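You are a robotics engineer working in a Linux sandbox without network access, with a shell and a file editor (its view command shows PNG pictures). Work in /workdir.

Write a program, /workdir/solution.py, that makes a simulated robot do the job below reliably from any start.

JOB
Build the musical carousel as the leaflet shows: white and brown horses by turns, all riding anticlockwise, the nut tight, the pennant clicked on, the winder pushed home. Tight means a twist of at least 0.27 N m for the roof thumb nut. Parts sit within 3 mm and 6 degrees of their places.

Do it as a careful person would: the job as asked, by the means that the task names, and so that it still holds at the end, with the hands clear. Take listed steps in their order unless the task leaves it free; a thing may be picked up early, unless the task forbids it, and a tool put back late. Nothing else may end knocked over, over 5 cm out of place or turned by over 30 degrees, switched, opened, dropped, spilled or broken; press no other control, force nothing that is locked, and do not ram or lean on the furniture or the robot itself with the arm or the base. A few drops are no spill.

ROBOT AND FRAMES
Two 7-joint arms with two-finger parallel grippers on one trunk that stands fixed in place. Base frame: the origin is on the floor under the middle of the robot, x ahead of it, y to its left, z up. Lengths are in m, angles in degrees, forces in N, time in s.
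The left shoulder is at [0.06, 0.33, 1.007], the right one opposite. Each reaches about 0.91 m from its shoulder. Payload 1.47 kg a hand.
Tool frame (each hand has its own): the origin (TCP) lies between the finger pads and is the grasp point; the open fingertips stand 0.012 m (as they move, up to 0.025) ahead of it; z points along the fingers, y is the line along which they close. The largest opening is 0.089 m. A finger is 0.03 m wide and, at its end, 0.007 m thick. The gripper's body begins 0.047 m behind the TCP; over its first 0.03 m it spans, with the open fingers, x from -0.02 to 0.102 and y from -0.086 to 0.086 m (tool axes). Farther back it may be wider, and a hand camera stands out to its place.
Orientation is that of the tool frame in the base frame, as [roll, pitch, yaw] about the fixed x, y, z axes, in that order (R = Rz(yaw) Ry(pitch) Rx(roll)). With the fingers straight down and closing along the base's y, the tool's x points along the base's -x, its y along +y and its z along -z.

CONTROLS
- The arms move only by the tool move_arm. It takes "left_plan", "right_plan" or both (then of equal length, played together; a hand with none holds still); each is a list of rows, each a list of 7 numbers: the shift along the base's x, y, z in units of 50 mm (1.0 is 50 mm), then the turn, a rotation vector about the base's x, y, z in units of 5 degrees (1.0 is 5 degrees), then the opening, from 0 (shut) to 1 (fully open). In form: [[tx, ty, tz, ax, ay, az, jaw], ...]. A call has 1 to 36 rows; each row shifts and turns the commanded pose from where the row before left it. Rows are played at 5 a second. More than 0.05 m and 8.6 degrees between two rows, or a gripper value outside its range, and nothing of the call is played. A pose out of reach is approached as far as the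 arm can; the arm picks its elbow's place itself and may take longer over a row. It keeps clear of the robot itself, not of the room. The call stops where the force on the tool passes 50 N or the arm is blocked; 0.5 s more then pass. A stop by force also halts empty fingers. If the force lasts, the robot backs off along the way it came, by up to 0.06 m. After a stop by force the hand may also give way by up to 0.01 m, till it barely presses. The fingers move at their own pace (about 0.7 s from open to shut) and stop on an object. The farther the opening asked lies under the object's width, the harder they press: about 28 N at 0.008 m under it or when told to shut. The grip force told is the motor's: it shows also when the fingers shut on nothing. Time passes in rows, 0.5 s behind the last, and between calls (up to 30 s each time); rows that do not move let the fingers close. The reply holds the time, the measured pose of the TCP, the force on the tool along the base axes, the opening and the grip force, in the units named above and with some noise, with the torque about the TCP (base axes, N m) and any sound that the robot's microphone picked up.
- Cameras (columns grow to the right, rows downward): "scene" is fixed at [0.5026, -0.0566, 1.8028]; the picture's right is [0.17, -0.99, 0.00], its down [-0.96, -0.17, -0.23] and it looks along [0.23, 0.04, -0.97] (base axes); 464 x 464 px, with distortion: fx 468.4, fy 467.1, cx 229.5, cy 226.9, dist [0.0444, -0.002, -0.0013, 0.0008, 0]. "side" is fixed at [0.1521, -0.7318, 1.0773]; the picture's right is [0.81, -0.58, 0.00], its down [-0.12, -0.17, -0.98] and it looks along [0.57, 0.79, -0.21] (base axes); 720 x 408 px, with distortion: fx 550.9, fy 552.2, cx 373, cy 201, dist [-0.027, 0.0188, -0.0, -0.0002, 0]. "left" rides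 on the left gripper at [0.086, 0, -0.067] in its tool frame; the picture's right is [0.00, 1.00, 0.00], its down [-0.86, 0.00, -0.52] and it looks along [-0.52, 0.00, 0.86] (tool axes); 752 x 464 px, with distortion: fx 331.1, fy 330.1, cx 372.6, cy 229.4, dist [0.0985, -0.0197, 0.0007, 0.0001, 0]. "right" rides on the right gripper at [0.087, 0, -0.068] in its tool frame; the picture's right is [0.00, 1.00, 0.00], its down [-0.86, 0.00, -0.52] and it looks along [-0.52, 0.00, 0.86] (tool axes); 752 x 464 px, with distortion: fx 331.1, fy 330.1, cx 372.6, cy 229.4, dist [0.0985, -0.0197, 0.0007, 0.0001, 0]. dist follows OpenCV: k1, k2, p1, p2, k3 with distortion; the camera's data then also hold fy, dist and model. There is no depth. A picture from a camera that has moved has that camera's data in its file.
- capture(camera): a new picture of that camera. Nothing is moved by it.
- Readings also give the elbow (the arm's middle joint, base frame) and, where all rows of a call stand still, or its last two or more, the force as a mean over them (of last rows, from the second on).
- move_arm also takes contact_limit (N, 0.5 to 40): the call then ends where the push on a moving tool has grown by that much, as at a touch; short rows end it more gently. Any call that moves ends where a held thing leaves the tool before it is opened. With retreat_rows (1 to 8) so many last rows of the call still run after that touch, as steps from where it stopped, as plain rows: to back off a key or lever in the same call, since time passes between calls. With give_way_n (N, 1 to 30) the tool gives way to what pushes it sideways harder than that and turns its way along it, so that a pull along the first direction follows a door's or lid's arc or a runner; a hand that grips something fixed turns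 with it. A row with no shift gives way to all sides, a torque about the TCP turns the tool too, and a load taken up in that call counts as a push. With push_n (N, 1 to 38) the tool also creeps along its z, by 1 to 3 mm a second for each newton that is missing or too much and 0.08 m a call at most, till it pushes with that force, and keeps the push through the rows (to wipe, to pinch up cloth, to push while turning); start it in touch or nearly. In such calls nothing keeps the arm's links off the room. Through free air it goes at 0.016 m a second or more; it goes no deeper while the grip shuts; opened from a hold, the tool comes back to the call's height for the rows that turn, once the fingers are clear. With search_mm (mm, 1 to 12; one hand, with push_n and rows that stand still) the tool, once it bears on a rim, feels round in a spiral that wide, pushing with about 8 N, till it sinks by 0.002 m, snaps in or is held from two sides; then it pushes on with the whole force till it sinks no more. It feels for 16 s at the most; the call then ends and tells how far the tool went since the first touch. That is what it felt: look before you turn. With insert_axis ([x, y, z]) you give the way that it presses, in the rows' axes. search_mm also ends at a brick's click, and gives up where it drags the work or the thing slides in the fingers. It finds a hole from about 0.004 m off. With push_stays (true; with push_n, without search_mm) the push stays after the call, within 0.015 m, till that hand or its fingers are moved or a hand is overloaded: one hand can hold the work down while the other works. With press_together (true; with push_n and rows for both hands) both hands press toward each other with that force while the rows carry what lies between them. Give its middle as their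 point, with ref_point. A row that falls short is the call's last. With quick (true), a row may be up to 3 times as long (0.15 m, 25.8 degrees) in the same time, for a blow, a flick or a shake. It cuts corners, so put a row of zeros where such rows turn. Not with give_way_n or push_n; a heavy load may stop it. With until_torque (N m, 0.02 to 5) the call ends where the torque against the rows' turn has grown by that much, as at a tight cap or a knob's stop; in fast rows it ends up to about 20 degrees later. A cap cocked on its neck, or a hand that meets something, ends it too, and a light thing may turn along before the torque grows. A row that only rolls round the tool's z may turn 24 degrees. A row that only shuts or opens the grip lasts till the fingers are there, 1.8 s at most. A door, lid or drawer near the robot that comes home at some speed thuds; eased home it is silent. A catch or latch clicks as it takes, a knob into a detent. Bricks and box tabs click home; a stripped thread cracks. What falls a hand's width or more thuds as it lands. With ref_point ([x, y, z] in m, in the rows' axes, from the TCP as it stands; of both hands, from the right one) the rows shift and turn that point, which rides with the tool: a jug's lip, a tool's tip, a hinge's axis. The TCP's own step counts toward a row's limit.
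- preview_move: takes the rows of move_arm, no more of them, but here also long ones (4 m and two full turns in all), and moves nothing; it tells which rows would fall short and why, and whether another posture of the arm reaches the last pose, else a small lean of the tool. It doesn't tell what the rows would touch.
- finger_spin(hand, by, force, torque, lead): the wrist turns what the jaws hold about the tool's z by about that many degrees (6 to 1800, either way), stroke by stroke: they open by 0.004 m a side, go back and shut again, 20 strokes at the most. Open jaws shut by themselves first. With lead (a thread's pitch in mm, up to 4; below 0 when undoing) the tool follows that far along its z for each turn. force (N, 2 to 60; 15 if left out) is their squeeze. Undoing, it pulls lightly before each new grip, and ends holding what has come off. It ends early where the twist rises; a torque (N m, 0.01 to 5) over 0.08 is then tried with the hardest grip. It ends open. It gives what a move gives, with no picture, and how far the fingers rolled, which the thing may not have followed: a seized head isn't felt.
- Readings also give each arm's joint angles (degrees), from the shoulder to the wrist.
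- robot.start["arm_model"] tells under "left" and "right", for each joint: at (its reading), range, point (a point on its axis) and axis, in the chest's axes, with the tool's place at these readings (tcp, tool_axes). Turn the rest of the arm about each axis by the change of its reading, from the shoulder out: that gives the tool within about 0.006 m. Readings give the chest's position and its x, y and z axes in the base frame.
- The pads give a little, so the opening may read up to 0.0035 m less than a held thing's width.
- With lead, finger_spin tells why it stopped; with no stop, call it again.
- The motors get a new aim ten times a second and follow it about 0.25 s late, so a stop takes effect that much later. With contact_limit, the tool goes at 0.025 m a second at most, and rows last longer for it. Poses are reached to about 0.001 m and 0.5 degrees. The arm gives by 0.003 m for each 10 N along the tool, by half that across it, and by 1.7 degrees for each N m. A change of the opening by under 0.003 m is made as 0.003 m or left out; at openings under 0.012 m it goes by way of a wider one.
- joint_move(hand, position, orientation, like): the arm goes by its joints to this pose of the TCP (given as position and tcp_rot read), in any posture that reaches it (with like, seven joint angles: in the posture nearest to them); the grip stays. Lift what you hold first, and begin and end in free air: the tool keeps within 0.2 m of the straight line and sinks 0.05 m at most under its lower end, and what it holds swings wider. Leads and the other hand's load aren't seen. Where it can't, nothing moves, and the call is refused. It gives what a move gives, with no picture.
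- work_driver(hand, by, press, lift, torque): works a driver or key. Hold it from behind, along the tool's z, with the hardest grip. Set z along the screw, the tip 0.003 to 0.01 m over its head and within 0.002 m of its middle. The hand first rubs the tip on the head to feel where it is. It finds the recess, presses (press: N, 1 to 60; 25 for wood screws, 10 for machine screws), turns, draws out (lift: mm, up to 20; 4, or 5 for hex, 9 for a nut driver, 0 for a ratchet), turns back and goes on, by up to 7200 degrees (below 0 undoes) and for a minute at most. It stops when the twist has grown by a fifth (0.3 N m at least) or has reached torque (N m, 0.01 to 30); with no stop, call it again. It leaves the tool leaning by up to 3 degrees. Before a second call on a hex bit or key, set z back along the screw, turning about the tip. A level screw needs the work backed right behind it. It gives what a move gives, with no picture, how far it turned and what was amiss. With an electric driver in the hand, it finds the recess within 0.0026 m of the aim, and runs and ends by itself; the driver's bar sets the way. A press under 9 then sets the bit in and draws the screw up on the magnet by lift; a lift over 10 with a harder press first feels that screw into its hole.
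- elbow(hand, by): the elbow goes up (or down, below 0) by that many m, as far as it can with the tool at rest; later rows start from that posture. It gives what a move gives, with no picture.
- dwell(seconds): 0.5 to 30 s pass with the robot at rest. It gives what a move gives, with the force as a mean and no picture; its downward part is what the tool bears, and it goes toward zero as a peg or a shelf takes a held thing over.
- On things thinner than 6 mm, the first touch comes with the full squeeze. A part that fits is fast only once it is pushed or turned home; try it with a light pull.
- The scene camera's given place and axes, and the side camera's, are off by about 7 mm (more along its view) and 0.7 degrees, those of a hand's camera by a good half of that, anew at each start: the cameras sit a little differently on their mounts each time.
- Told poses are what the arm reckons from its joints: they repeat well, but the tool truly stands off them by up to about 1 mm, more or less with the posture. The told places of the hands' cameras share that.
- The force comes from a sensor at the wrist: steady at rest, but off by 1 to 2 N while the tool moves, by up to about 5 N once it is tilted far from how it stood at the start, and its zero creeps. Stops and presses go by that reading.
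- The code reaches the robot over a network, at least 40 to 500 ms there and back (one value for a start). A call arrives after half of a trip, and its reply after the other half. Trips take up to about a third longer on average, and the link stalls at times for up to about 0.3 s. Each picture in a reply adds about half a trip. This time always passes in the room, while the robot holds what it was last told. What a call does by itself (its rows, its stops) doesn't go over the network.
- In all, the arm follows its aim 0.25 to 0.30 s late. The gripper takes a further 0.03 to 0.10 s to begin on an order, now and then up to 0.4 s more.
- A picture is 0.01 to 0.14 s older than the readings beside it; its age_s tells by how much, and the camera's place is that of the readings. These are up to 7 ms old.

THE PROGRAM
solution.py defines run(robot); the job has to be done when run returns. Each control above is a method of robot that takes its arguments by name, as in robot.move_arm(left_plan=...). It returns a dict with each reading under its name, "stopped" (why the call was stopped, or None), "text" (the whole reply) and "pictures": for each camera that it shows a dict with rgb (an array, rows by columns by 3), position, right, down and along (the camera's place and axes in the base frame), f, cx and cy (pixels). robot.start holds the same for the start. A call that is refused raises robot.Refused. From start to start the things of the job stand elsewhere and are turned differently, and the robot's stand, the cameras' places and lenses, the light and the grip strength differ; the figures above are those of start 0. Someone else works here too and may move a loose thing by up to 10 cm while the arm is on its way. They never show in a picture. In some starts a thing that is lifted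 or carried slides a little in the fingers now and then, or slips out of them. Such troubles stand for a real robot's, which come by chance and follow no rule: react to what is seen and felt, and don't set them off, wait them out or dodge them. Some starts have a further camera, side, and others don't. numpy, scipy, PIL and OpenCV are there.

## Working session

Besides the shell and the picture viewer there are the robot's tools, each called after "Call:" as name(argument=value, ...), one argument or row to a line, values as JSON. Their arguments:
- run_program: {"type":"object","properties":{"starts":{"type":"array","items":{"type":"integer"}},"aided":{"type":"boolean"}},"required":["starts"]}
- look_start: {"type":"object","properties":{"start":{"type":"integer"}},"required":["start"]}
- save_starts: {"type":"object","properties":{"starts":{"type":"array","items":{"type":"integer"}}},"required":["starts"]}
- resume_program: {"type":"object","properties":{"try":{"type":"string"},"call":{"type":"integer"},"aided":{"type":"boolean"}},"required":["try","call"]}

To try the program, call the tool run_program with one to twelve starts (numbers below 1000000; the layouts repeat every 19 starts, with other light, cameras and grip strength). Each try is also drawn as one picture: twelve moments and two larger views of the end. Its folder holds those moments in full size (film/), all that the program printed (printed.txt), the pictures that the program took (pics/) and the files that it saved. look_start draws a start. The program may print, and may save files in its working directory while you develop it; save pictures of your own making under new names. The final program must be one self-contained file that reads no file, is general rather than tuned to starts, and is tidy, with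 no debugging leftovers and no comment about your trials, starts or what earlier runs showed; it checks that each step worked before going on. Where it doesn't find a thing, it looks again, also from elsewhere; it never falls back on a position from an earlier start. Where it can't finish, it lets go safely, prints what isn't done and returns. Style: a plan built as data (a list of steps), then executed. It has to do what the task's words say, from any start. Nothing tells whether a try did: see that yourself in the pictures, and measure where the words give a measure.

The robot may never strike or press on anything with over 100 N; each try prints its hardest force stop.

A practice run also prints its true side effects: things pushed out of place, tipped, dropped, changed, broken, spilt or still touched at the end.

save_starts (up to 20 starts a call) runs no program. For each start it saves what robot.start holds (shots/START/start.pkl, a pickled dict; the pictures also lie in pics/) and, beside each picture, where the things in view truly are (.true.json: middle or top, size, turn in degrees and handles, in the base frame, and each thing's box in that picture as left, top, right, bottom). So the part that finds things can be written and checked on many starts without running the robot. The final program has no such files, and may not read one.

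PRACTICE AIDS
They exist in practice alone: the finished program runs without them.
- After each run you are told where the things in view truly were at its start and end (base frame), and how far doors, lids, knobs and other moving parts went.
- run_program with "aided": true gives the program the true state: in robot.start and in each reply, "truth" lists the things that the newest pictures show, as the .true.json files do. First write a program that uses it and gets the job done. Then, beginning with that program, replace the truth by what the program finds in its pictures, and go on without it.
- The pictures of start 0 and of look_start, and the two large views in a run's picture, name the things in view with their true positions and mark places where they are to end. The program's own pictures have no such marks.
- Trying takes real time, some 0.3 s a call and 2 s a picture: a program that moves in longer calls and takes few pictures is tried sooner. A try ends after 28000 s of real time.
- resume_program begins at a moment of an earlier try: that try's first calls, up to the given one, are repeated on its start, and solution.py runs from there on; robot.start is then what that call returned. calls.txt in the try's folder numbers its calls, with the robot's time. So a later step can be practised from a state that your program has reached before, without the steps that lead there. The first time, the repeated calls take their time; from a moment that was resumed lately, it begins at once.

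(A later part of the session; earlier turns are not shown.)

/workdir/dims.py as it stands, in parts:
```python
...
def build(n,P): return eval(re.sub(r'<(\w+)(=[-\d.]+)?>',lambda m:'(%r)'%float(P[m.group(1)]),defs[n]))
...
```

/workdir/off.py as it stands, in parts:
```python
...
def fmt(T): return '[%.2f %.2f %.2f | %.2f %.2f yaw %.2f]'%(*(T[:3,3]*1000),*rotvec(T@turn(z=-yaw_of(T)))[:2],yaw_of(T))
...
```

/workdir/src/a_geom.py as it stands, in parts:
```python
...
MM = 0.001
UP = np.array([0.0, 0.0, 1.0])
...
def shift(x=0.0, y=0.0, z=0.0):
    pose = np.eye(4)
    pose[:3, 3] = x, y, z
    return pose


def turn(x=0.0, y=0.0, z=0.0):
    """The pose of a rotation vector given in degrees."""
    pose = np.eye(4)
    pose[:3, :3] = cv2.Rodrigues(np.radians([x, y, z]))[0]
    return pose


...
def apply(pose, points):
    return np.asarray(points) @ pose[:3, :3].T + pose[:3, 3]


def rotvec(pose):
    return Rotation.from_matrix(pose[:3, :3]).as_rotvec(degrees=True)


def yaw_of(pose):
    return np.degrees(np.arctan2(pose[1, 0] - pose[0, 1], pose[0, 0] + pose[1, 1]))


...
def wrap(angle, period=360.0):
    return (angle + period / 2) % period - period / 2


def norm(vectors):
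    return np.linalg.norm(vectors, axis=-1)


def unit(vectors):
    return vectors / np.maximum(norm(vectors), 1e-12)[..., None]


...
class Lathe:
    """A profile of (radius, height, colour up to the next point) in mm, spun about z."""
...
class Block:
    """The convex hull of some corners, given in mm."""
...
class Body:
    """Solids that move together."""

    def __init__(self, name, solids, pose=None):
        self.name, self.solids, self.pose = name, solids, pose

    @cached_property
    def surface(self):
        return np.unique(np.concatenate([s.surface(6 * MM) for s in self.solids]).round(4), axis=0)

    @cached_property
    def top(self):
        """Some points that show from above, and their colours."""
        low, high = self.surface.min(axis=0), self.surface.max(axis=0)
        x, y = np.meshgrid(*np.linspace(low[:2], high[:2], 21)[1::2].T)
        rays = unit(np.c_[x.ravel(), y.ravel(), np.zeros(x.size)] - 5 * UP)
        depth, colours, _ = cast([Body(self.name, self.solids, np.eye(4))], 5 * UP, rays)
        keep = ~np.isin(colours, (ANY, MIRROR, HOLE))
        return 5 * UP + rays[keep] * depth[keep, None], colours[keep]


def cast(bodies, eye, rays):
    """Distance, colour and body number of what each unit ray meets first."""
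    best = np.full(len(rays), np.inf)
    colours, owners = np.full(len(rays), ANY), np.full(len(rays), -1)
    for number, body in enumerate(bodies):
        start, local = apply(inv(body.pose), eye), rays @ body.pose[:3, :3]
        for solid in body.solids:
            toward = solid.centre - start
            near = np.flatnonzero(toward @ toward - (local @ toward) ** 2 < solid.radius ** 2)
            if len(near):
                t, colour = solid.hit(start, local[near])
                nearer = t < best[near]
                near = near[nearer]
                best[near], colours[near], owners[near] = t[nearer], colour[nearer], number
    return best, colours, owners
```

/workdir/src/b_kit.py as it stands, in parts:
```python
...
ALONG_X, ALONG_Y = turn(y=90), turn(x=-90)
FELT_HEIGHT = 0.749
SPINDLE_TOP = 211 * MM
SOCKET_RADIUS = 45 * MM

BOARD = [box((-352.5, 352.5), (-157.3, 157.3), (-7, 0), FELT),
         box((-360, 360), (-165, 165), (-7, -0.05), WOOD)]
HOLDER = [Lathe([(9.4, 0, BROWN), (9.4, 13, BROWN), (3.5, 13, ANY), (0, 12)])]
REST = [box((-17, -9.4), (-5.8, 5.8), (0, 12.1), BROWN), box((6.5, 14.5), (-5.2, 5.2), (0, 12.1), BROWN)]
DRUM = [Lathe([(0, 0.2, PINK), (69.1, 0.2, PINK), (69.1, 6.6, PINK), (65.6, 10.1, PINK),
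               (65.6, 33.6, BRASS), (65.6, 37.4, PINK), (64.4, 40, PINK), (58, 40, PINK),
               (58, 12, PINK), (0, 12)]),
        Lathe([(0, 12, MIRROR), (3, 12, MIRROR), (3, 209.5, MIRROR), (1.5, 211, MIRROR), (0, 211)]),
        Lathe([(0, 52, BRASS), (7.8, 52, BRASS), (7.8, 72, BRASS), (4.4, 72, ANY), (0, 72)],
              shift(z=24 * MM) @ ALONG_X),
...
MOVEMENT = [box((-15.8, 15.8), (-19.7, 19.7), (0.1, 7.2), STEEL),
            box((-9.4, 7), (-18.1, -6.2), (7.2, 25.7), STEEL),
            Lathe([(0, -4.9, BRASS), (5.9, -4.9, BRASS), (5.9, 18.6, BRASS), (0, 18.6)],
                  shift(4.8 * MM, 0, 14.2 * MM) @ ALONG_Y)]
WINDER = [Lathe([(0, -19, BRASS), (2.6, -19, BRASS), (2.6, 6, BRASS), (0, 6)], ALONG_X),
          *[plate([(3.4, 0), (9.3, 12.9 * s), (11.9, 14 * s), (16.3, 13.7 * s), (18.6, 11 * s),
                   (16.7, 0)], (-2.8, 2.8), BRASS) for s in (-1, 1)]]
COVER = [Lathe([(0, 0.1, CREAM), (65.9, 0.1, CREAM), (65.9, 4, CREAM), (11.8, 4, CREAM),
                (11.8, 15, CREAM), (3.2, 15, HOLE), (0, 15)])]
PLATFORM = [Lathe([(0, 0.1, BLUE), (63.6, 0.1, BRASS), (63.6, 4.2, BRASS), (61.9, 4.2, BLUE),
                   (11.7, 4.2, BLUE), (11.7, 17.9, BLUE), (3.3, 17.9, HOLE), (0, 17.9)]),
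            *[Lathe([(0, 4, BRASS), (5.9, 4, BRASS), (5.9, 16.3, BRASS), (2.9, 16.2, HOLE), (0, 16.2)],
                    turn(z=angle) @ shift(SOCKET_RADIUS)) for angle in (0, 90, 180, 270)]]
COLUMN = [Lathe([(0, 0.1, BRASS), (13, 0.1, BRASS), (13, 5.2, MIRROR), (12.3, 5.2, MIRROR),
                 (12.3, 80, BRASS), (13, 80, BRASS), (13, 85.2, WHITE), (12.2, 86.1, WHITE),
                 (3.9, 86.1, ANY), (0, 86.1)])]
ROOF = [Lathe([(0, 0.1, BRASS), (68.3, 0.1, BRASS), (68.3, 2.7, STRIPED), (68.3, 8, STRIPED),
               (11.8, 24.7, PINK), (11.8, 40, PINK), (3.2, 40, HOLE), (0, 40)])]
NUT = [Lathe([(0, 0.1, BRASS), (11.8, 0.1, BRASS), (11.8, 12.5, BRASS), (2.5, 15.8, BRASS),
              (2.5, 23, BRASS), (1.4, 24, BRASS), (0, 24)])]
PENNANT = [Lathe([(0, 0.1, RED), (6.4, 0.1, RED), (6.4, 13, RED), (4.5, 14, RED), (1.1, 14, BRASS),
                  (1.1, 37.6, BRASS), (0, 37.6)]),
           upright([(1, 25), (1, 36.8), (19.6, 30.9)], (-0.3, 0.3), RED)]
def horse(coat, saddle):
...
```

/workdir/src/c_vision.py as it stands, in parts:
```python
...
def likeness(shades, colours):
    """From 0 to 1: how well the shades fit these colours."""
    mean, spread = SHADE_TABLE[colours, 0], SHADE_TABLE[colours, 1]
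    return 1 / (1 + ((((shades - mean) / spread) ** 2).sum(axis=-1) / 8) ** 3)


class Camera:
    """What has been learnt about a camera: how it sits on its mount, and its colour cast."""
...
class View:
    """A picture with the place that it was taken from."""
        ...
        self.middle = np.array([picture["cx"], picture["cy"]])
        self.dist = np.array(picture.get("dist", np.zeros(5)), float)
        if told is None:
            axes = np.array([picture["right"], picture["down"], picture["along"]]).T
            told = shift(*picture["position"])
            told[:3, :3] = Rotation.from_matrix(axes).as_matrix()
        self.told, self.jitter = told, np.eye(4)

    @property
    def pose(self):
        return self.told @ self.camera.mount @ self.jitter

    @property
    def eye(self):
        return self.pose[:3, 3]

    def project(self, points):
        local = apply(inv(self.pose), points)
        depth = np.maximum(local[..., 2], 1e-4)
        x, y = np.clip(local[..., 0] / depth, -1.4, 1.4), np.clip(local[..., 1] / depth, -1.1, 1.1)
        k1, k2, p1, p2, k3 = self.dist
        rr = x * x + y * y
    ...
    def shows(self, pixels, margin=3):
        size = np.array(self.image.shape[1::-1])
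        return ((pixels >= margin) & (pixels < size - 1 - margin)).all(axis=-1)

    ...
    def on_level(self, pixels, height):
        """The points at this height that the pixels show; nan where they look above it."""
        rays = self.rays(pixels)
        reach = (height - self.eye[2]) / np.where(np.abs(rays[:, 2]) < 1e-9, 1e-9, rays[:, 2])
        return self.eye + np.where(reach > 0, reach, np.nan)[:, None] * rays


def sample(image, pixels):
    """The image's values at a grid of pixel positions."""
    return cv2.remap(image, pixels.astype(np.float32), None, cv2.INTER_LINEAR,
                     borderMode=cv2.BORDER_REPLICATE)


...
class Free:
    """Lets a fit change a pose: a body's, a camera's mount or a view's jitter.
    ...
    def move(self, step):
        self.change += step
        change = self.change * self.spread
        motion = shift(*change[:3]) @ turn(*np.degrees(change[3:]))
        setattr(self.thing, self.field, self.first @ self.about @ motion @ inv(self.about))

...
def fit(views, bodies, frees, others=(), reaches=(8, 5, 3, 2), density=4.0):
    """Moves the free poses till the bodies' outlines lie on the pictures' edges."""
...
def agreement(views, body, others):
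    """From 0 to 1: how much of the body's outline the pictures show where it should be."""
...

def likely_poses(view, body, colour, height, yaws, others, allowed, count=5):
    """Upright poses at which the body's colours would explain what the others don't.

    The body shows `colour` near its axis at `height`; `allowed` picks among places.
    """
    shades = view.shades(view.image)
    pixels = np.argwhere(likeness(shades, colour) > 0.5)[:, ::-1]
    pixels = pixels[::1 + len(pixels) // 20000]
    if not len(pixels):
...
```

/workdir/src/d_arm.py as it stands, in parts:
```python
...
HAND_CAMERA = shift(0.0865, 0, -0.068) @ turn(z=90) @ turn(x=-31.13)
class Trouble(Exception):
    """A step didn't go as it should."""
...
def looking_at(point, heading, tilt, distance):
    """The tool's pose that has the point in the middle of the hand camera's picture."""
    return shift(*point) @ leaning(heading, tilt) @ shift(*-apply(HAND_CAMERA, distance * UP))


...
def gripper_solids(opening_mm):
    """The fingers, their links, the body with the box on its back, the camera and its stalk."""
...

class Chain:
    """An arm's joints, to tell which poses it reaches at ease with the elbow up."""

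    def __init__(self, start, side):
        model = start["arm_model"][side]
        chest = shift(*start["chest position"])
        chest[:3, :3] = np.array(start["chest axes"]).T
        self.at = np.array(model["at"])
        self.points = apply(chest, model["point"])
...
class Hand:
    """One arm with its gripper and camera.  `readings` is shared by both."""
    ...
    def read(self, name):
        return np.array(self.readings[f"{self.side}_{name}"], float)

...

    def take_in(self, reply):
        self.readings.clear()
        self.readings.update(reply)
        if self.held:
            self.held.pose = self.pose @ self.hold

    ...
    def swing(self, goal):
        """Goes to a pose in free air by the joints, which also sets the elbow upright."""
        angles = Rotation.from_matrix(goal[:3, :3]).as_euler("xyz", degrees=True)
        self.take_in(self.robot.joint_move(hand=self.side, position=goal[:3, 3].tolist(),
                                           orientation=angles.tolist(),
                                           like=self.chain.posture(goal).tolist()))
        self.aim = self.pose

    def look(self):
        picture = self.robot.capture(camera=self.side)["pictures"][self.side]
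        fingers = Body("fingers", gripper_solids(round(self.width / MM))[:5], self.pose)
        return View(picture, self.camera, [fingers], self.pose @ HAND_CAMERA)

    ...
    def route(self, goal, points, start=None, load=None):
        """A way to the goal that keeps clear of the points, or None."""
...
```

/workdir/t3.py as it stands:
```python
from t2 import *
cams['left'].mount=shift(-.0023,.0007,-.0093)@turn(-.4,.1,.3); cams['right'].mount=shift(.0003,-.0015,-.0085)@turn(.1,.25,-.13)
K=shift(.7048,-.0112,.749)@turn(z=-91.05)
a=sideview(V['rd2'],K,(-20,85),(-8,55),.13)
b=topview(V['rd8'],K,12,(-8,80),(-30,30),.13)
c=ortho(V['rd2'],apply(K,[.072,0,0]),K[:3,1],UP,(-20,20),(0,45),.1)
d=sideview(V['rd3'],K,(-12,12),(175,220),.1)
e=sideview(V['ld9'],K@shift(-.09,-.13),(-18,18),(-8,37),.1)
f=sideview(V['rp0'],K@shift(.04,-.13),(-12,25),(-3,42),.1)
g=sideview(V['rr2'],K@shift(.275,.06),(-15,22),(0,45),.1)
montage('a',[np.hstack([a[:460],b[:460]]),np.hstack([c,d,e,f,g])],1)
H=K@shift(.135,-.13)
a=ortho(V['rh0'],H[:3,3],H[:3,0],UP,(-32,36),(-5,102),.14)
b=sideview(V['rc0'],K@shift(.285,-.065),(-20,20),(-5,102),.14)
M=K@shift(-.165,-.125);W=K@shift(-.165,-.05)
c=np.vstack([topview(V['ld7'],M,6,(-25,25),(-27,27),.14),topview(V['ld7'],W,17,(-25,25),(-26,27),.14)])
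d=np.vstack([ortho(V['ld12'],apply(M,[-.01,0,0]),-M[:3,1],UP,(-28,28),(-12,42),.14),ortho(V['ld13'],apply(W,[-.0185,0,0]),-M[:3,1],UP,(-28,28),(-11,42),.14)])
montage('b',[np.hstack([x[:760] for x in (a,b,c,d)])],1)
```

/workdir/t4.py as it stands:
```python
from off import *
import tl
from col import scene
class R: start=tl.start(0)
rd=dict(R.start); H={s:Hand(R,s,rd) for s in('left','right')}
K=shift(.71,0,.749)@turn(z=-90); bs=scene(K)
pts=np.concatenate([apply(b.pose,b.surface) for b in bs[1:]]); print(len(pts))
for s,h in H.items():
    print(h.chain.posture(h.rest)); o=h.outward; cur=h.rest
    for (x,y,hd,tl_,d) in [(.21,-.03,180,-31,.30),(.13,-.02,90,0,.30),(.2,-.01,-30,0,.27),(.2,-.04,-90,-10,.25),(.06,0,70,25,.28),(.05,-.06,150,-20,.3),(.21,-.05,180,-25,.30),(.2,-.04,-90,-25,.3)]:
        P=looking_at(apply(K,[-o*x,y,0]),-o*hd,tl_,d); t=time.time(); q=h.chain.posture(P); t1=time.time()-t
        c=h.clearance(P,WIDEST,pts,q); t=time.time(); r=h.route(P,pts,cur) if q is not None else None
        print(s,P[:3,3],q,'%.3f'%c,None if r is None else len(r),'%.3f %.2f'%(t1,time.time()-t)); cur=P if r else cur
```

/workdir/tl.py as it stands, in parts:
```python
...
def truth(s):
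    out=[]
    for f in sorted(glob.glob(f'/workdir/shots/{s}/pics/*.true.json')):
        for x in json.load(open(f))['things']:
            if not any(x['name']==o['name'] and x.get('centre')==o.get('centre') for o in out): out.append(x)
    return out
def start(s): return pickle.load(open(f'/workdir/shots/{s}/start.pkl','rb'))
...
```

View /workdir/v/a.png

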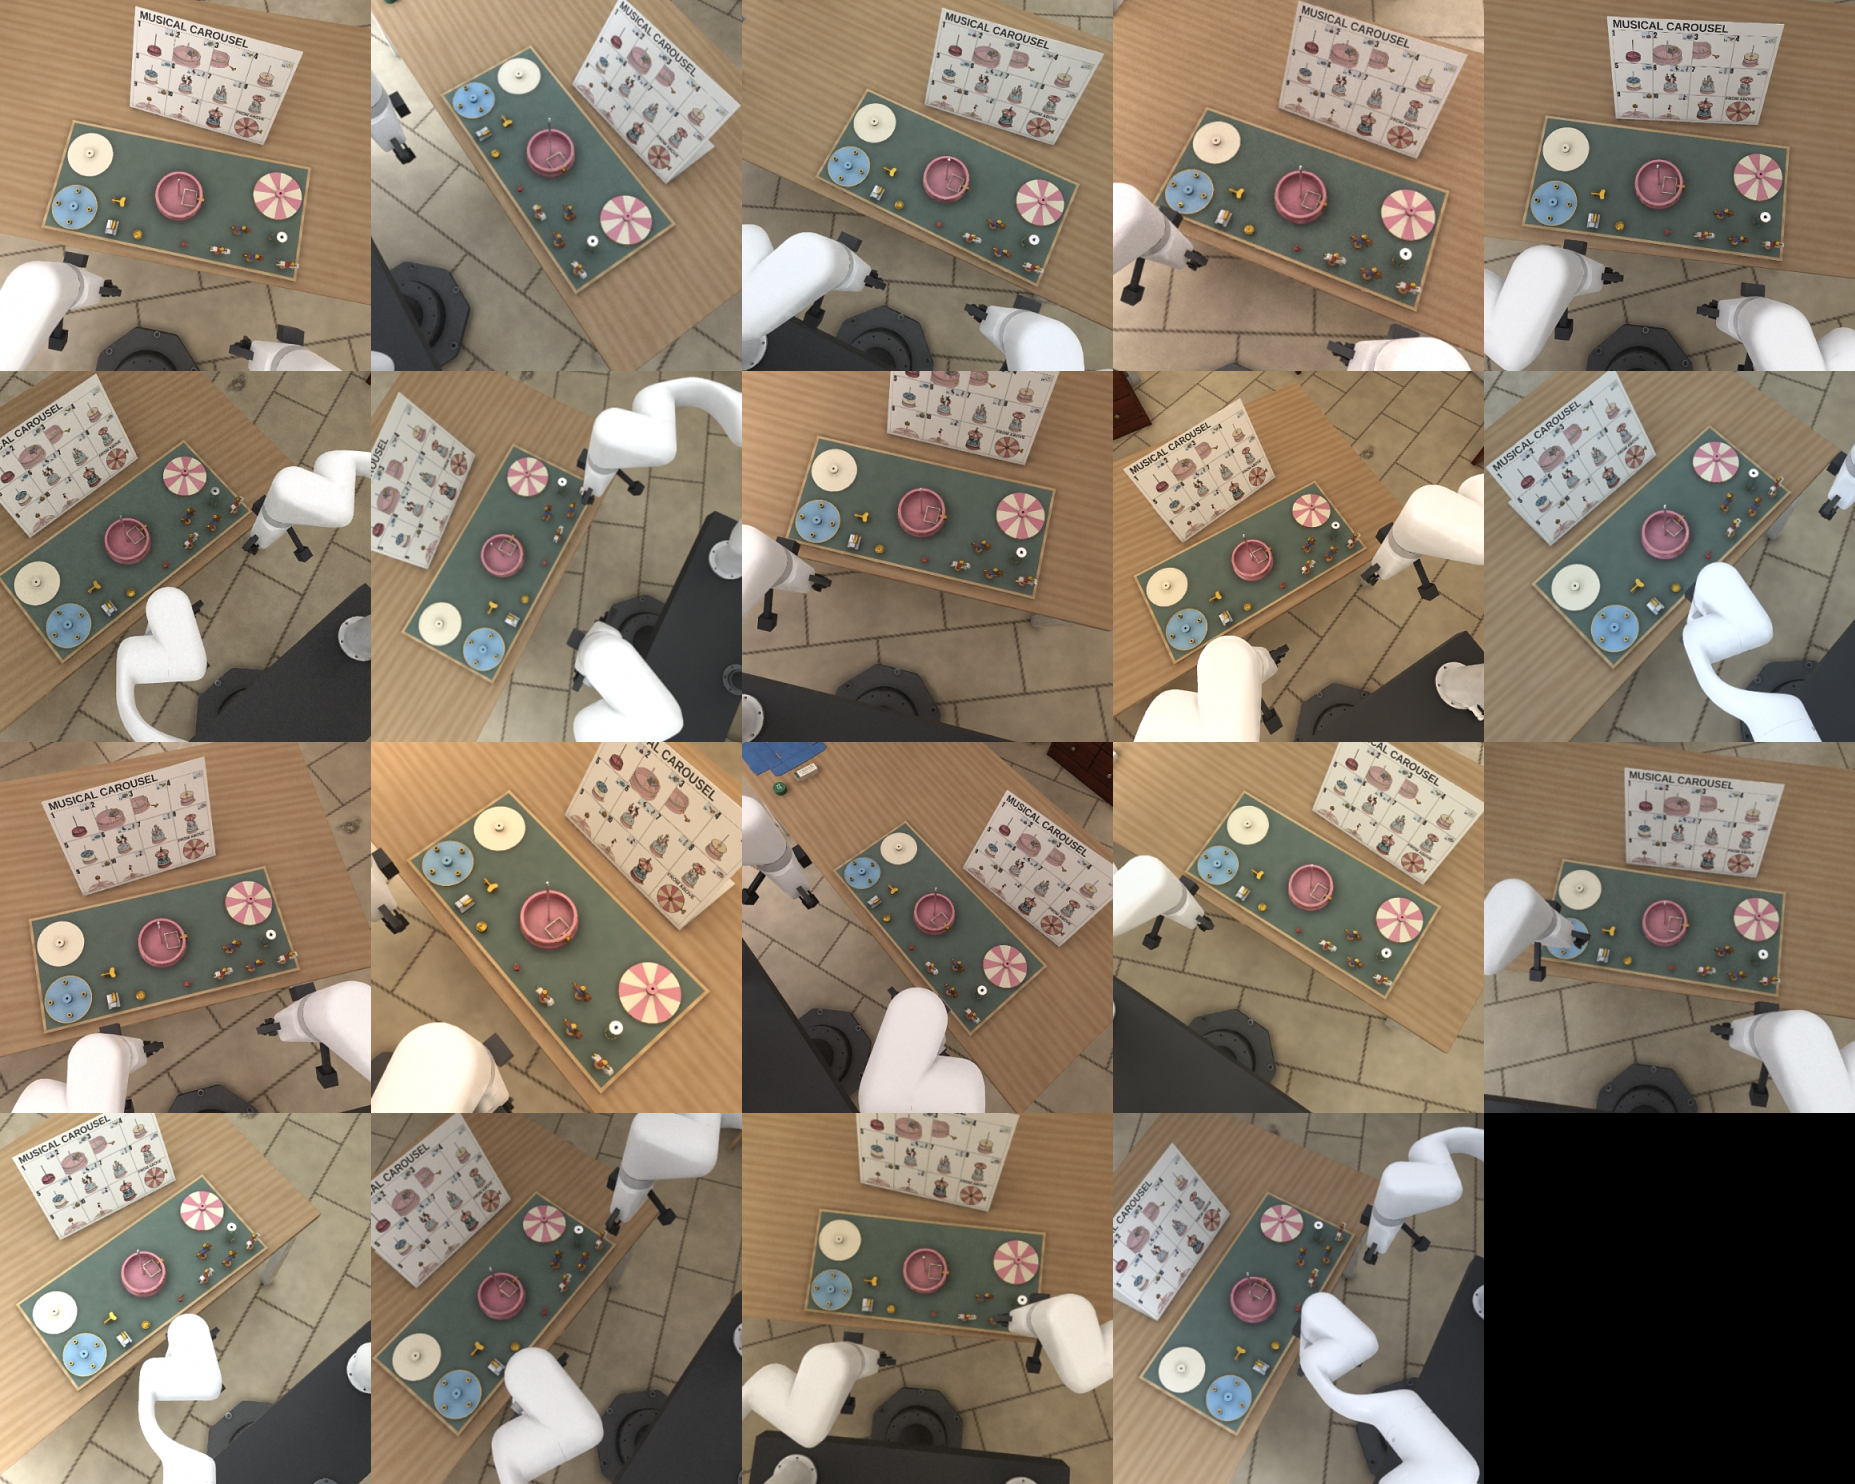

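```bash
cd /workdir
python - <<'E'
import re
s=open('src/a_geom.py').read()
i=s.index('    @cached_property\n    def top(self):'); j=s.index('def cast(')
s=s[:i].rstrip()+'\n\n\n'+s[j:]
open('src/a_geom.py','w').write(s)
s=open('src/c_vision.py').read()
i=s.index('def likely_poses')
s=s[:i]+'''def marks_of(body, lie):
    """Points of each colour that show from above when the body lies so; the commonest colour first."""
    surface = apply(lie, body.surface)
    x, y = np.meshgrid(*np.linspace(surface.min(axis=0)[:2], surface.max(axis=0)[:2], 47).T)
    rays = unit(np.c_[x.ravel(), y.ravel(), np.zeros(x.size)] - 5 * UP)
    depth, colours, _ = cast([Body(body.name, body.solids, lie)], 5 * UP, rays)
    counts = np.bincount(colours[~np.isin(colours, (ANY, MIRROR, HOLE))])
    chosen = np.concatenate([np.random.default_rng(0).permutation(np.flatnonzero(colours == colour))
                             [:int(np.sqrt(counts[colour]))] for colour in np.argsort(-counts)])
    return 5 * UP + rays[chosen] * depth[chosen, None], colours[chosen]


def likely_poses(view, body, lie, yaws, others, allowed, count=4):
    """Scored poses at which the body, lying so, would explain colours that the others don't."""
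    points, colours = marks_of(body, lie)
    main = points[colours == colours[0]]
    anchor = main[norm(main - main.mean(axis=0)).argmin()]
    shades = view.shades(view.image)
    pixels = np.argwhere(likeness(shades, colours[0]) > 0.5)[:, ::-1]
    pixels = np.r_[pixels[::1 + len(pixels) // 20000], [[0, 0]]]
    places = view.on_level(pixels, FELT_HEIGHT + anchor[2])
    unexplained = np.isin(cast(others + view.fingers, view.eye, view.rays(pixels))[1], (ANY, FELT, WOOD))
    size = np.ptp(points[:, :2], axis=0).min()
    cell = max(2 * MM, size / 25)
    places = np.unique((places[unexplained & allowed(places), :2] / cell).round(), axis=0) * cell
    if not len(places):
        return []
    places = np.c_[places, np.full(len(places), FELT_HEIGHT + anchor[2])][::1 + len(places) // 3000]
    scores = []
    for yaw in yaws:
        pixels = view.project(places[:, None] + apply(turn(z=yaw), points - anchor))
        scores.append((likeness(sample(shades, pixels), colours) * view.shows(pixels)).mean(axis=1))
    scores, poses = np.array(scores), []
    while len(poses) < count and scores.max() > 0.3:
        yaw, place = np.unravel_index(scores.argmax(), scores.shape)
        poses.append((scores.max(), shift(*places[place]) @ turn(z=yaws[yaw]) @ shift(*-anchor) @ lie))
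        alike = np.abs(wrap(yaws - yaws[yaw])) < 50
        scores[np.ix_(alike, norm(places - places[place]) < max(size / 2, 10 * MM))] = 0
    return poses


def board_in(view):
    """The pose of the patch of one colour that has the felt's size, or None."""
    cell = 4 * MM
    y, x = np.meshgrid(np.arange(-0.9, 0.9, cell), np.arange(0, 1.3, cell))
    pixels = view.project(np.stack([x, y, np.full_like(x, FELT_HEIGHT)], axis=-1))
    tints = view.shades(cv2.blur(sample(view.image, pixels), (2, 2)))[..., 1:]
    left = view.shows(pixels)
    for _ in range(8):
        values, counts = np.unique((tints[left] / 0.03).round(), axis=0, return_counts=True)
        alike = view.shows(pixels) & (norm(tints - 0.03 * values[counts.argmax()]) < 0.09)
        left &= ~alike
        solid = cv2.morphologyEx(alike.astype(np.uint8), cv2.MORPH_OPEN, np.ones((3, 3)))
        labels = cv2.connectedComponents(solid)[1]
        if labels.any():
            patch = np.argwhere(labels == np.bincount(labels[labels > 0]).argmax())
            (row, column), sides, angle = cv2.minAreaRect(patch.astype(np.float32))
            if np.allclose(np.sort(sides) * cell, np.sort(FELT_SIZE), atol=0.035):
                yaw = wrap(angle + 90 * (sides[0] < sides[1]) + 90, 180) - 90
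                return shift(row * cell, column * cell - 0.9, FELT_HEIGHT) @ turn(z=yaw)
    return None


def learn_felt(views, things):
    """Takes the cameras' colour cast from the felt."""
    for camera in {view.camera for view in views}:
        shown = []
        for view in (view for view in views if view.camera is camera):
            rows, columns = np.indices(view.image.shape[:2])[:, ::6, ::6].reshape(2, -1)
            colours = cast(things + view.fingers, view.eye, view.rays(np.c_[columns, rows]))[1]
            shown.append(view.image[rows, columns][colours == FELT])
        if sum(map(len, shown)) > 50:
            camera.felt = np.log(np.median(np.concatenate(shown), axis=0) + 4)
'''
open('src/c_vision.py','w').write(s)
s=open('src/b_kit.py').read()
s=s.replace("FELT_HEIGHT = 0.749\n","FELT_HEIGHT = 0.749\nFELT_SIZE = np.array([0.705, 0.315])\n")
open('src/b_kit.py','w').write(s)
E
cat > t5.py <<'E'
from off import *
import tl
for s in range(19):
    d=tl.start(s);t={x['name']:x for x in tl.truth(s)}
    v=View(d['pictures']['scene'],Camera()); t0=time.time(); P=board_in(v)
    print(s,'%.2f'%(time.time()-t0),None if P is None else fmt(P),t['carousel project board']['centre'],t['carousel project board']['yaw'],end=' ')
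    if P is None: print(); continue
    b=Body('board',BOARD,P); learn_felt([v],[b]); fit([v],[b],[Free(b,(10,10,10),(0,0,3))]); print(fmt(b.pose),'%.2f'%agreement([v],b,[]))
E
python t5.py
```

```text
0 0.11 [704.45 -4.26 749.00 | 0.00 0.00 yaw -92.01] [0.704, -0.011, 0.751] -91.0 [704.04 -5.95 742.72 | 0.00 0.00 yaw -91.94] 0.98Traceback (most recent call last):
  File "/workdir/t5.py", line 6, in <module>
    print(s,'%.2f'%(time.time()-t0),None if P is None else fmt(P),t['carousel project board']['centre'],t['carousel project board']['yaw'],end=' ')
                                                                  ~^^^^^^^^^^^^^^^^^^^^^^^^^^
KeyError: 'carousel project board'
```

```bash
cd /workdir; sed -i "s/carousel project board/carousel drum/g" t5.py; python t5.py
```

```text
0 0.11 [704.45 -4.26 749.00 | 0.00 0.00 yaw -92.01] [0.704, -0.012, 0.854] -91.0 [704.04 -5.95 742.72 | 0.00 0.00 yaw -91.94] 0.98
1 0.12 [714.13 5.17 749.00 | 0.00 0.00 yaw -89.30] [0.707, 0.003, 0.854] -90.0 [711.12 1.65 753.83 | 0.00 0.00 yaw -89.41] 0.99
2 0.13 [711.85 10.75 749.00 | 0.00 0.00 yaw -91.49] [0.704, 0.017, 0.854] -92.0 [712.30 9.05 741.08 | 0.00 0.00 yaw -91.61] 0.97
3 0.11 [716.00 -10.00 749.00 | 0.00 0.00 yaw -90.00] [0.71, -0.002, 0.854] -90.0 [716.00 -9.52 746.18 | 0.00 0.00 yaw -90.02] 0.94
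4 0.11 [708.05 -3.95 749.00 | 0.00 0.00 yaw -91.47] [0.706, -0.018, 0.854] -91.0 [704.55 -6.41 756.98 | 0.00 0.00 yaw -91.38] 0.98
5 0.14 [720.00 36.00 749.00 | 0.00 0.00 yaw -90.00] [0.71, -0.002, 0.854] -90.0 [721.01 32.69 738.62 | 0.00 0.00 yaw -90.41] 0.96
6 0.15 [701.21 16.39 749.00 | 0.00 0.00 yaw -90.99] [0.71, -0.002, 0.854] -90.0 [698.57 15.09 753.09 | 0.00 0.00 yaw -90.83] 0.92
7 0.11 [733.16 16.24 749.00 | 0.00 0.00 yaw -89.29] [0.71, -0.002, 0.854] -90.0 [738.31 15.29 727.33 | 0.00 0.00 yaw -89.31] 0.96
8 0.07 [934.00 -734.00 749.00 | 0.00 0.00 yaw -180.00] [0.712, -0.008, 0.854] -90.0 [936.86 -737.44 752.00 | 0.00 0.00 yaw -179.91] 0.18
9 0.10 [340.00 -172.00 749.00 | 0.00 0.00 yaw -90.00] [0.706, -0.008, 0.854] -92.0 [344.93 -173.71 761.44 | 0.00 0.00 yaw -90.57] 0.18
10 0.12 [708.00 38.00 749.00 | 0.00 0.00 yaw -90.00] [0.708, 0.017, 0.854] -90.0 [708.15 36.25 744.95 | 0.00 0.00 yaw -89.48] 0.97
11 0.09 [711.51 1.63 749.00 | 0.00 0.00 yaw -89.58] [0.71, -0.002, 0.854] -90.0 [707.85 -1.36 756.57 | 0.00 0.00 yaw -89.67] 0.99
12 0.14 [712.60 31.78 749.00 | 0.00 0.00 yaw -89.60] [0.709, 0.016, 0.854] -90.0 [710.64 29.69 749.68 | 0.00 0.00 yaw -89.59] 0.96
13 0.12 [734.00 -8.00 749.00 | 0.00 0.00 yaw -90.00] [0.71, -0.002, 0.854] -90.0 [728.50 -11.45 756.94 | 0.00 0.00 yaw -89.61] 0.99
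14 0.12 [702.53 30.47 749.00 | 0.00 0.00 yaw -91.15] [0.71, 0.014, 0.854] -91.0 [704.83 28.23 734.82 | 0.00 0.00 yaw -91.09] 0.90
15 0.14 [716.32 -20.39 749.00 | 0.00 0.00 yaw -92.02] [0.705, -0.013, 0.854] -92.0 [714.94 -22.78 747.80 | 0.00 0.00 yaw -91.99] 0.97
16 0.15 [720.86 21.99 749.00 | 0.00 0.00 yaw -90.44] [0.714, 0.016, 0.854] -90.0 [716.00 20.98 756.41 | 0.00 0.00 yaw -90.42] 0.91
17 0.15 [692.41 -8.69 749.00 | 0.00 0.00 yaw -91.22] [0.701, 0.003, 0.854] -92.0 [691.54 -10.87 740.93 | 0.00 0.00 yaw -91.23] 0.88
18 0.15 [700.64 32.01 749.00 | 0.00 0.00 yaw -92.16] [0.704, 0.007, 0.854] -91.0 [706.64 20.41 718.19 | 0.00 0.00 yaw -92.00] 0.92
```

```bash
cd /workdir; python - <<'E'
s=open('src/c_vision.py').read()
s=s.replace('''def board_in(view):
    """The pose of the patch of one colour that has the felt's size, or None."""''','''def felt_patches(view):
    """The poses of patches of one colour that have the felt's size."""''')
s=s.replace('''                return shift(row * cell, column * cell - 0.9, FELT_HEIGHT) @ turn(z=yaw)
    return None
''','''                yield shift(row * cell, column * cell - 0.9, FELT_HEIGHT) @ turn(z=yaw)
''')
open('src/c_vision.py','w').write(s)
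s=open('src/b_kit.py').read()
s+='''

class Part(Body):
    """A part that looks the same every `period` degrees (0: round) and may lie in the given ways."""

    def __init__(self, name, solids, period=360, lies=(np.eye(4),), stand=None):
        super().__init__(name, solids)
        self.period, self.lies, self.stand = period, lies, stand


def kit():
    """The parts by name, the easiest to see first."""
    parts = [Part("drum", DRUM), Part("cover", COVER, 0), Part("platform", PLATFORM, 90),
             Part("roof", ROOF, 60), Part("column", COLUMN, 0), Part("movement", MOVEMENT),
             *[Part(f"{which} white horse", horse(WHITE, RED), stand=HOLDER) for which in ("first", "second")],
             *[Part(f"{which} brown horse", horse(BROWN, NAVY), stand=HOLDER) for which in ("first", "second")],
             Part("winder", WINDER, lies=[shift(z=15 * MM)], stand=REST),
             Part("nut", NUT, 0), Part("pennant", PENNANT)]
    return {part.name: part for part in parts}
'''
open('src/b_kit.py','w').write(s)
E
cat > src/e_bench.py <<'E'

# ---------------------------------------------------------------- the workbench

# What each hand looks at first: how far out and back on the board, heading, tilt and distance.
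SURVEY = [(0.2, -0.04, 90, -10, 0.26), (0.2, -0.02, 20, 5, 0.28), (0.13, -0.02, -90, 0, 0.3),
          (0.05, -0.03, -55, 25, 0.3), (0.19, -0.05, -165, -22, 0.31)]


class Bench:
    """The two hands, and the board with the parts as far as they have been found."""

    def __init__(self, robot):
        self.robot, self.readings = robot, dict(robot.start)
        self.hands = [Hand(robot, side, self.readings) for side in ("left", "right")]
        self.overhead, self.parts = Camera(), kit()
        self.board, self.stands = Body("board", BOARD), []

    @property
    def things(self):
        return [body for body in (self.board, *self.stands, *self.parts.values()) if body.pose is not None]

    def other(self, hand):
        return self.hands[hand is self.hands[0]]

    # ------------------------------------------------------------ getting about

    def obstacles(self, hand, without=()):
        """Points on all that the hand has to keep clear of."""
        other = self.other(hand)
        bodies = self.things[1:] + [Body("hand", gripper_solids(round(other.width / MM)), other.pose)]
        x, z = np.meshgrid(np.arange(-0.3, 0.3, 0.015), np.arange(0, 0.26, 0.015))
        leaflet = np.c_[x.ravel(), 0.2 + 0.3 * z.ravel(), z.ravel()]
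        return np.concatenate([apply(self.board.pose, leaflet)] + [
            apply(body.pose, body.surface) for body in bodies if body not in (hand.held, *without)])

    def travel(self, hand, goal):
        poses = hand.route(goal, self.obstacles(hand), load=hand.load)
        if poses is None:
            raise Trouble(f"the {hand.side} hand has no free way")
        if hand.move(*poses, pace=0.045, spin=8.5, pause=1):
            raise Trouble(f"the {hand.side} hand was stopped on its way")

    # ------------------------------------------------------------ finding things

    def look_down(self):
        return View(self.robot.capture(camera="scene")["pictures"]["scene"], self.overhead)

    def overviews(self):
        """Pictures of the whole table: from above, then from each hand held high."""
        yield self.look_down()
        for hand in self.hands:
            hand.swing(looking_at((0.75, 0.05 * hand.outward, FELT_HEIGHT), 180, -20, 0.52))
            view = hand.look()
            hand.swing(hand.rest)
            yield view

    def find_board(self):
        for view in self.overviews():
            for self.board.pose in list(felt_patches(view)):
                learn_felt([view], [self.board])
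                fit([view], [self.board], [Free(self.board, 10, (0, 0, 3))])
                if agreement([view], self.board, []) > 0.5 and self.locate(self.parts["drum"], [view]):
                    return view
        raise Trouble("the board with the drum is not to be seen")

    def near_board(self, places):
        return (np.abs(apply(inv(self.board.pose), places)[:, :2]) < FELT_SIZE / 2 + 0.03).all(axis=1)

    def locate(self, part, views):
        """Searches the pictures for a loose part; tells whether it was found."""
        part.pose = None
        others, yaws = self.things, np.arange(0, max(part.period, 1), 12.0)
        guesses = sorted(((score, pose, lie) for view in views for lie in part.lies for score, pose in
                          likely_poses(view, part, lie, yaws, others, self.near_board)), key=lambda g: -g[0])
        tried, best, best_pose = [], 0.5, None
        for _, pose, lie in guesses:
            if len(tried) < 6 and not any(norm(pose[:3, 3] - old[:3, 3]) < 8 * MM
                                          and norm(rotvec(pose @ inv(old))) < 40 for old in tried):
                tried.append(pose)
                part.pose = pose
                lean = 2 if part.stand else 0
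                fit(views, [part], [Free(part, (5, 5, 0.5), (lean, lean, 10 * bool(part.period)), inv(lie))],
                    others, (7, 4, 2))
                score = agreement(views, part, others)
                if score > best:
                    best, best_pose = score, part.pose
        part.pose = best_pose
        return best_pose is not None

    def tour(self):
        """Pictures of the board from both hands, which stay well above whatever may stand on it."""
        drum = self.parts["drum"]
        x, y = np.meshgrid(*np.linspace(-FELT_SIZE / 2, FELT_SIZE / 2, 30).T)
        unknown = np.r_[apply(self.board.pose, np.c_[x.ravel(), y.ravel(), np.full(x.size, 0.1)]),
                        apply(drum.pose, Lathe([(45, 100, ANY), (45, 215, ANY), (0, 215)]).surface(0.01))]
        views = []
        for hand in self.hands:
            for out, back, heading, tilt, distance in SURVEY:
                point = apply(self.board.pose, (-hand.outward * out, back, 0))
                point[2] = FELT_HEIGHT
                poses = hand.route(looking_at(point, hand.outward * heading, tilt, distance),
                                   np.r_[unknown, self.obstacles(hand)])
                if poses and not hand.move(*poses, pace=0.045, spin=8.5, pause=2):
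                    views.append(hand.look())
            hand.move(*hand.route(hand.rest, unknown), pace=0.045, spin=8.5)
        return views
E
python - <<'E'
s=open('/workdir/src/d_arm.py').read()
s=s.replace('''    def take_in(self, reply):''','''    @property
    def load(self):
        """A block round what the hand holds, in the tool's frame."""
        return envelope(self.held, self.hold) if self.held else None

    def take_in(self, reply):''')
s=s.replace('''class Chain:''','''def envelope(part, hold):
    directions = unit(np.array(np.meshgrid(*[np.arange(-2, 3)] * 3)).reshape(3, -1).T)
    return Block(part.surface[np.unique((part.surface @ directions.T).argmax(axis=0))] / MM, ANY, hold)


class Chain:''')
open('/workdir/src/d_arm.py','w').write(s)
E
cat > devtail.py <<'E'

# ======================================================================= DEV ONLY
import pickle, sys, time, base64, zlib, traceback
np.set_printoptions(precision=2, suppress=True, linewidth=200)
def fmt(T): return '[%.2f %.2f %.2f | %.2f %.2f yaw %.2f]' % (*(T[:3, 3] * 1000), *rotvec(T @ turn(z=-yaw_of(T)))[:2], yaw_of(T))
class Spy:
    def __init__(s, robot, calls=0):
        s.robot, s.start, s.Refused, s.calls, s.truth = robot, dict(robot.start), robot.Refused, calls, {}
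    def __getattr__(s, name):
        if name.startswith('__'): raise AttributeError(name)
        def call(**k):
            try: r = getattr(s.robot, name)(**k)
            except s.Refused as e:
                log('   REFUSED', name, e); raise
            s.calls += 1
            if name == 'capture':
                log('  #%d capture %s' % (s.calls, k['camera']))
                if 'truth' in r: s.truth = r['truth']
                return r
            if name == 'preview_move':
                log('  #%d preview %s' % (s.calls, r['text'])); return r
            hs = [h for h in ('left', 'right') if h + '_plan' in k or k.get('hand') == h] or ['left', 'right']
            opt = {a: (np.round(b, 3).tolist() if not isinstance(b, (str, bool)) else b) for a, b in k.items() if not a.endswith('_plan') and a not in ('like', 'position', 'orientation', 'hand')}
            for h in hs:
                log('  #%d %s %s n%d %s t%.0f p%s r%s F%s%s T%s w%.1f g%.0f q%s%s' % (s.calls, name[:5], h[0], len(k.get(h + '_plan', [])), opt or '', r['time'], np.array(r[h + '_position']) * 1000, np.array(r[h + '_tcp_rot']), np.array(r[h + '_force']),
                    ' M%s' % np.array(r[h + '_mean force']) if h + '_mean force' in r else '', np.array(r[h + '_ft_torque']), r[h + '_width'] * 1000, r[h + '_grip_force'], np.array(r[h + '_joint angles']).round().astype(int), ' STOP ' + str(r['stopped']) if r['stopped'] else ''))
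            for l in r['text'].split('\n'):
                if not l.startswith(('time', 'left_', 'right_', 'chest', 'truth')) and 'joints allow' not in l and l.strip() and l.strip() not in str(r['stopped']): log('       |', l)
            return r
        return call
_LOG = None
def log(*a):
    global _LOG
    if _LOG is None: _LOG = open('log.txt', 'w')
    _LOG.write(' '.join(' '.join(str(x).split()) if isinstance(x, np.ndarray) else str(x) for x in a).replace('[ ', '[').replace('  ', ' ').replace('  ', ' ') + '\n'); _LOG.flush()
_print = print
def print(*a): log('PRINT', *a); _print(*a)
DEV = {}
_view_init = View.__init__
def _vi(self, picture, camera, fingers=(), told=None):
    _view_init(self, picture, camera, fingers, told)
    b = DEV.get('bench'); self.number = DEV['spy'].calls
    if b is None: return
    side = next((h.side for h in b.hands if h.camera is camera), 'scene')
    pic = {k: v for k, v in picture.items() if k != 'rgb'}
    pickle.dump(dict(pic=pic, png=cv2.imencode('.png', np.asarray(picture['rgb'], np.uint8))[1], side=side, state=state_of(b), truth=DEV['spy'].truth), open('view%04d.pkl' % self.number, 'wb'))
View.__init__ = _vi
_bench_init = Bench.__init__
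def _bi(self, robot):
    _bench_init(self, robot); DEV['bench'] = self
    if RESUME: restore(self, RESUME)
Bench.__init__ = _bi
def plain(o): return {k: v for k, v in vars(o).items() if isinstance(v, (np.ndarray, float, int, bool, str, type(None), np.floating, np.bool_)) and k not in ('surface', 'stand', 'period', 'rest', 'held')}
def state_of(b):
    return dict(calls=DEV['spy'].calls, model={k: DEV['spy'].start[k] for k in ('arm_model', 'chest position', 'chest axes')},
                readings={k: v for k, v in b.readings.items() if k not in ('pictures', 'truth', 'arm_model')},
                board=b.board.pose, overhead=vars(b.overhead).copy(), parts={n: plain(p) for n, p in b.parts.items()},
                stands=[(s.name, s.solids is HOLDER, s.pose) for s in b.stands], bench=plain(b),
                hands=[dict(camera=vars(h.camera).copy(), plain=plain(h), held=h.held and h.held.name) for h in b.hands])
def restore(b, st):
    b.board.pose = st['board']; vars(b.overhead).update(st['overhead']); vars(b).update(st['bench'])
    for n, p in st['parts'].items(): vars(b.parts[n]).update(p)
    b.stands = [Body(n, HOLDER if k else REST, p) for n, k, p in st['stands']]
    for h, d in zip(b.hands, st['hands']):
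        vars(h.camera).update(d['camera']); vars(h).update(d['plain']); h.held = d['held'] and b.parts[d['held']]
def checkpoint(tag):
    st = state_of(DEV['bench']); st['tag'] = tag
    pickle.dump(st, open('state%04d.pkl' % st['calls'], 'wb')); log('CHECKPOINT', st['calls'], tag, 'cpu %.0f' % time.process_time())
def begin(robot):
    spy = DEV['spy'] = Spy(robot, RESUME['calls'] if RESUME else 0)
    if RESUME: spy.start = {**RESUME['readings'], **{k: v for k, v in spy.start.items() if v is not None}, **RESUME['model']}
    return spy
E
cat > build.py <<'E'
"""build.py                      -> final solution.py
   build.py EXP [RUN CALL]       -> dev build with exp/EXP.py, optionally resuming from runs/RUN*/stateCALL.pkl"""
import sys,glob,base64,zlib
src=''.join(open(f).read()+'\n' for f in sorted(glob.glob('/workdir/src/*.py'))).rstrip()+'\n'
if len(sys.argv)>1:
    src+=open('/workdir/devtail.py').read()
    if len(sys.argv)>2:
        f=glob.glob('/workdir/runs/%03d_*/state%04d.pkl'%(int(sys.argv[2]),int(sys.argv[3])))[0]
        src+='RESUME = pickle.loads(zlib.decompress(base64.b64decode(%r)))\n'%base64.b64encode(zlib.compress(open(f,'rb').read()))
    else: src+='RESUME = None\n'
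    src+=open('/workdir/exp/%s.py'%sys.argv[1]).read()
compile(src,'solution.py','exec'); open('/workdir/solution.py','w').write(src); print(src.count('\n'),'lines')
E
mkdir -p exp old; mv t1.py t3.py t4.py o1.txt o2.txt body.py old/
cat > exp/tour.py <<'E'
def run(robot):
    b = Bench(begin(robot))
    for h in b.hands: h.swing(h.rest)
    v = b.find_board(); log(fmt(b.board.pose), fmt(b.parts['drum'].pose))
    print(len(b.tour()), 'views'); checkpoint('tour')
E
cat >> off.py <<'E'
class FakeRobot:
    def __init__(s,start): s.start=start
def _restore(b, st):
    b.board.pose = st['board']; vars(b.overhead).update(st['overhead']); vars(b).update(st['bench'])
    for n, p in st['parts'].items(): vars(b.parts[n]).update(p)
    b.stands = [Body(n, HOLDER if k else REST, p) for n, k, p in st['stands']]
    for h, d in zip(b.hands, st['hands']):
        vars(h.camera).update(d['camera']); vars(h).update(d['plain']); h.held = d['held'] and b.parts[d['held']]
def bench_of(st):
    b=Bench(FakeRobot({**st['readings'],**st['model']})); _restore(b,st); return b
def rdir(run): return glob.glob('/workdir/runs/%03d_*'%run)[0]
def load_state(run,call=None):
    f=sorted(glob.glob(rdir(run)+'/state*.pkl'))[-1] if call is None else rdir(run)+'/state%04d.pkl'%call
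    return bench_of(pickle.load(open(f,'rb')))
def load_view(run,n,b=None):
    d=pickle.load(open(rdir(run)+'/view%04d.pkl'%n,'rb')); own=bench_of(d['state']); b=b or own
    pic=dict(d['pic'],rgb=cv2.imdecode(d['png'],1))
    if d['side']=='scene': v=View(pic,b.overhead)
    else:
        i=d['side']=='right'; h=own.hands[i]
        v=View(pic,b.hands[i].camera,[Body('fingers',gripper_solids(round(h.width/MM))[:5],h.pose)],h.pose@HAND_CAMERA)
    v.bench,v.truth,v.number,v.side=own,d['truth'],n,d['side']; return v
def view_numbers(run): return [int(f[-8:-4]) for f in sorted(glob.glob(rdir(run)+'/view*.pkl'))]
E
cat > t5.py <<'E'
from off import *
import tl
for s in range(19):
    d=tl.start(s);t={x['name']:x for x in tl.truth(s)}
    b=Bench(FakeRobot(d)); b.look_down=lambda: View(d['pictures']['scene'],b.overhead)
    t0=time.time(); v=b.find_board()
    print(s,'%.2f'%(time.time()-t0),fmt(b.board.pose),fmt(b.parts['drum'].pose),'%.2f'%agreement([v],b.parts['drum'],b.things),end=' ')
    for h in b.hands:
        d[h.side+'_position']=h.rest[:3,3]; b.readings.update(d); h.aim=h.rest
        def mv(*p,h=h,**k): h.aim=p[-1]; print(len(p),end=' ')
        h.move=mv; h.look=lambda:1
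    print(len(b.tour()),'%.1f'%(time.time()-t0))
E
python t5.py
```

```text
0 0.49 [704.04 -5.95 742.72 | 0.00 0.00 yaw -91.94] [703.00 -7.76 748.94 | 0.00 0.00 yaw -90.78] 0.87 26 12 34 10 23 15 26 12 34 10 23 14 10 1.3
1 0.49 [711.12 1.65 753.83 | 0.00 0.00 yaw -89.41] [712.37 5.34 749.03 | 0.00 0.00 yaw -90.21] 0.86 26 12 34 10 23 14 26 12 34 10 23 15 10 1.3
2 0.49 [712.30 9.05 741.08 | 0.00 0.00 yaw -91.61] [709.85 10.33 748.95 | 0.00 0.00 yaw -91.85] 0.87 26 12 34 10 23 14 26 12 34 10 23 15 10 1.3
3 0.48 [716.00 -9.52 746.18 | 0.00 0.00 yaw -90.02] [715.16 -8.46 748.99 | 0.00 0.00 yaw 157.62] 0.82 26 12 34 10 23 15 26 12 34 10 23 14 10 1.3
4 0.47 [704.55 -6.41 756.98 | 0.00 0.00 yaw -91.38] [706.50 -7.66 749.05 | 0.00 0.00 yaw -87.41] 0.89 26 12 34 10 23 15 26 12 34 10 23 14 10 1.3
5 0.50 [721.01 32.69 738.62 | 0.00 0.00 yaw -90.41] [717.32 31.41 748.95 | 0.00 0.00 yaw -90.06] 0.82 26 12 34 10 23 14 26 12 34 10 23 16 10 1.3
6 0.51 [698.57 15.09 753.09 | 0.00 0.00 yaw -90.83] [700.23 12.89 749.04 | 0.00 0.00 yaw -91.96] 0.83 26 12 34 10 23 14 26 12 34 10 23 15 10 1.3
7 0.46 [738.31 15.29 727.33 | 0.00 0.00 yaw -89.31] [730.44 12.77 748.95 | 0.00 0.00 yaw -88.88] 0.80 26 12 34 10 23 15 26 12 34 10 23 15 10 1.2
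8 0.52 [719.07 -5.68 743.10 | 0.00 0.00 yaw -89.79] [716.68 -5.28 748.94 | 0.00 0.00 yaw 24.64] 0.84 26 12 34 10 23 15 26 12 34 10 23 14 10 1.3
9 0.51 [709.73 -29.81 749.75 | 0.00 0.00 yaw -92.47] [709.98 -29.46 749.00 | 0.00 0.00 yaw -92.17] 0.86 26 12 34 10 23 15 26 12 34 10 23 14 10 1.3
10 0.49 [708.15 36.25 744.95 | 0.00 0.00 yaw -89.48] [707.41 34.57 748.97 | 0.00 0.00 yaw -88.51] 0.92 26 12 34 10 23 13 26 12 34 10 23 16 10 1.3
11 0.48 [707.85 -1.36 756.57 | 0.00 0.00 yaw -89.67] [709.67 2.21 749.05 | 0.00 0.00 yaw -88.65] 0.90 26 12 34 10 23 14 26 12 34 10 23 14 10 1.3
12 0.50 [710.64 29.69 749.68 | 0.00 0.00 yaw -89.59] [710.67 30.05 749.00 | 0.00 0.00 yaw -89.27] 0.90 26 12 34 10 23 14 26 12 34 10 23 15 10 1.3
13 0.52 [728.50 -11.45 756.94 | 0.00 0.00 yaw -89.61] [730.37 -8.11 749.03 | 0.00 0.00 yaw -86.70] 0.86 26 12 34 10 23 15 26 12 34 10 23 14 10 1.4
14 0.51 [704.83 28.23 734.82 | 0.00 0.00 yaw -91.09] [701.74 26.69 748.96 | 0.00 0.00 yaw -87.66] 0.81 26 12 34 10 23 14 26 12 34 10 23 15 10 1.3
15 0.49 [714.94 -22.78 747.80 | 0.00 0.00 yaw -91.99] [714.52 -22.17 748.99 | 0.00 0.00 yaw -92.97] 0.88 26 12 34 10 23 15 26 12 34 10 23 14 10 1.3
16 0.50 [716.00 20.98 756.41 | 0.00 0.00 yaw -90.42] [719.06 19.72 749.07 | 0.00 0.00 yaw -88.17] 0.85 26 12 34 10 23 14 26 12 34 10 23 15 10 1.3
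17 0.49 [691.54 -10.87 740.93 | 0.00 0.00 yaw -91.23] [690.93 -8.03 748.97 | 0.00 0.00 yaw -90.42] 0.79 26 12 34 10 23 15 26 12 34 10 23 14 10 1.3
18 0.49 [706.64 20.41 718.19 | 0.00 0.00 yaw -92.00] [699.06 25.97 748.98 | 0.00 0.00 yaw -90.08] 0.82 26 12 34 10 23 14 26 12 34 10 23 15 10 1.3
```

```bash
cd /workdir; python build.py tour
```

```text
1032 lines
```

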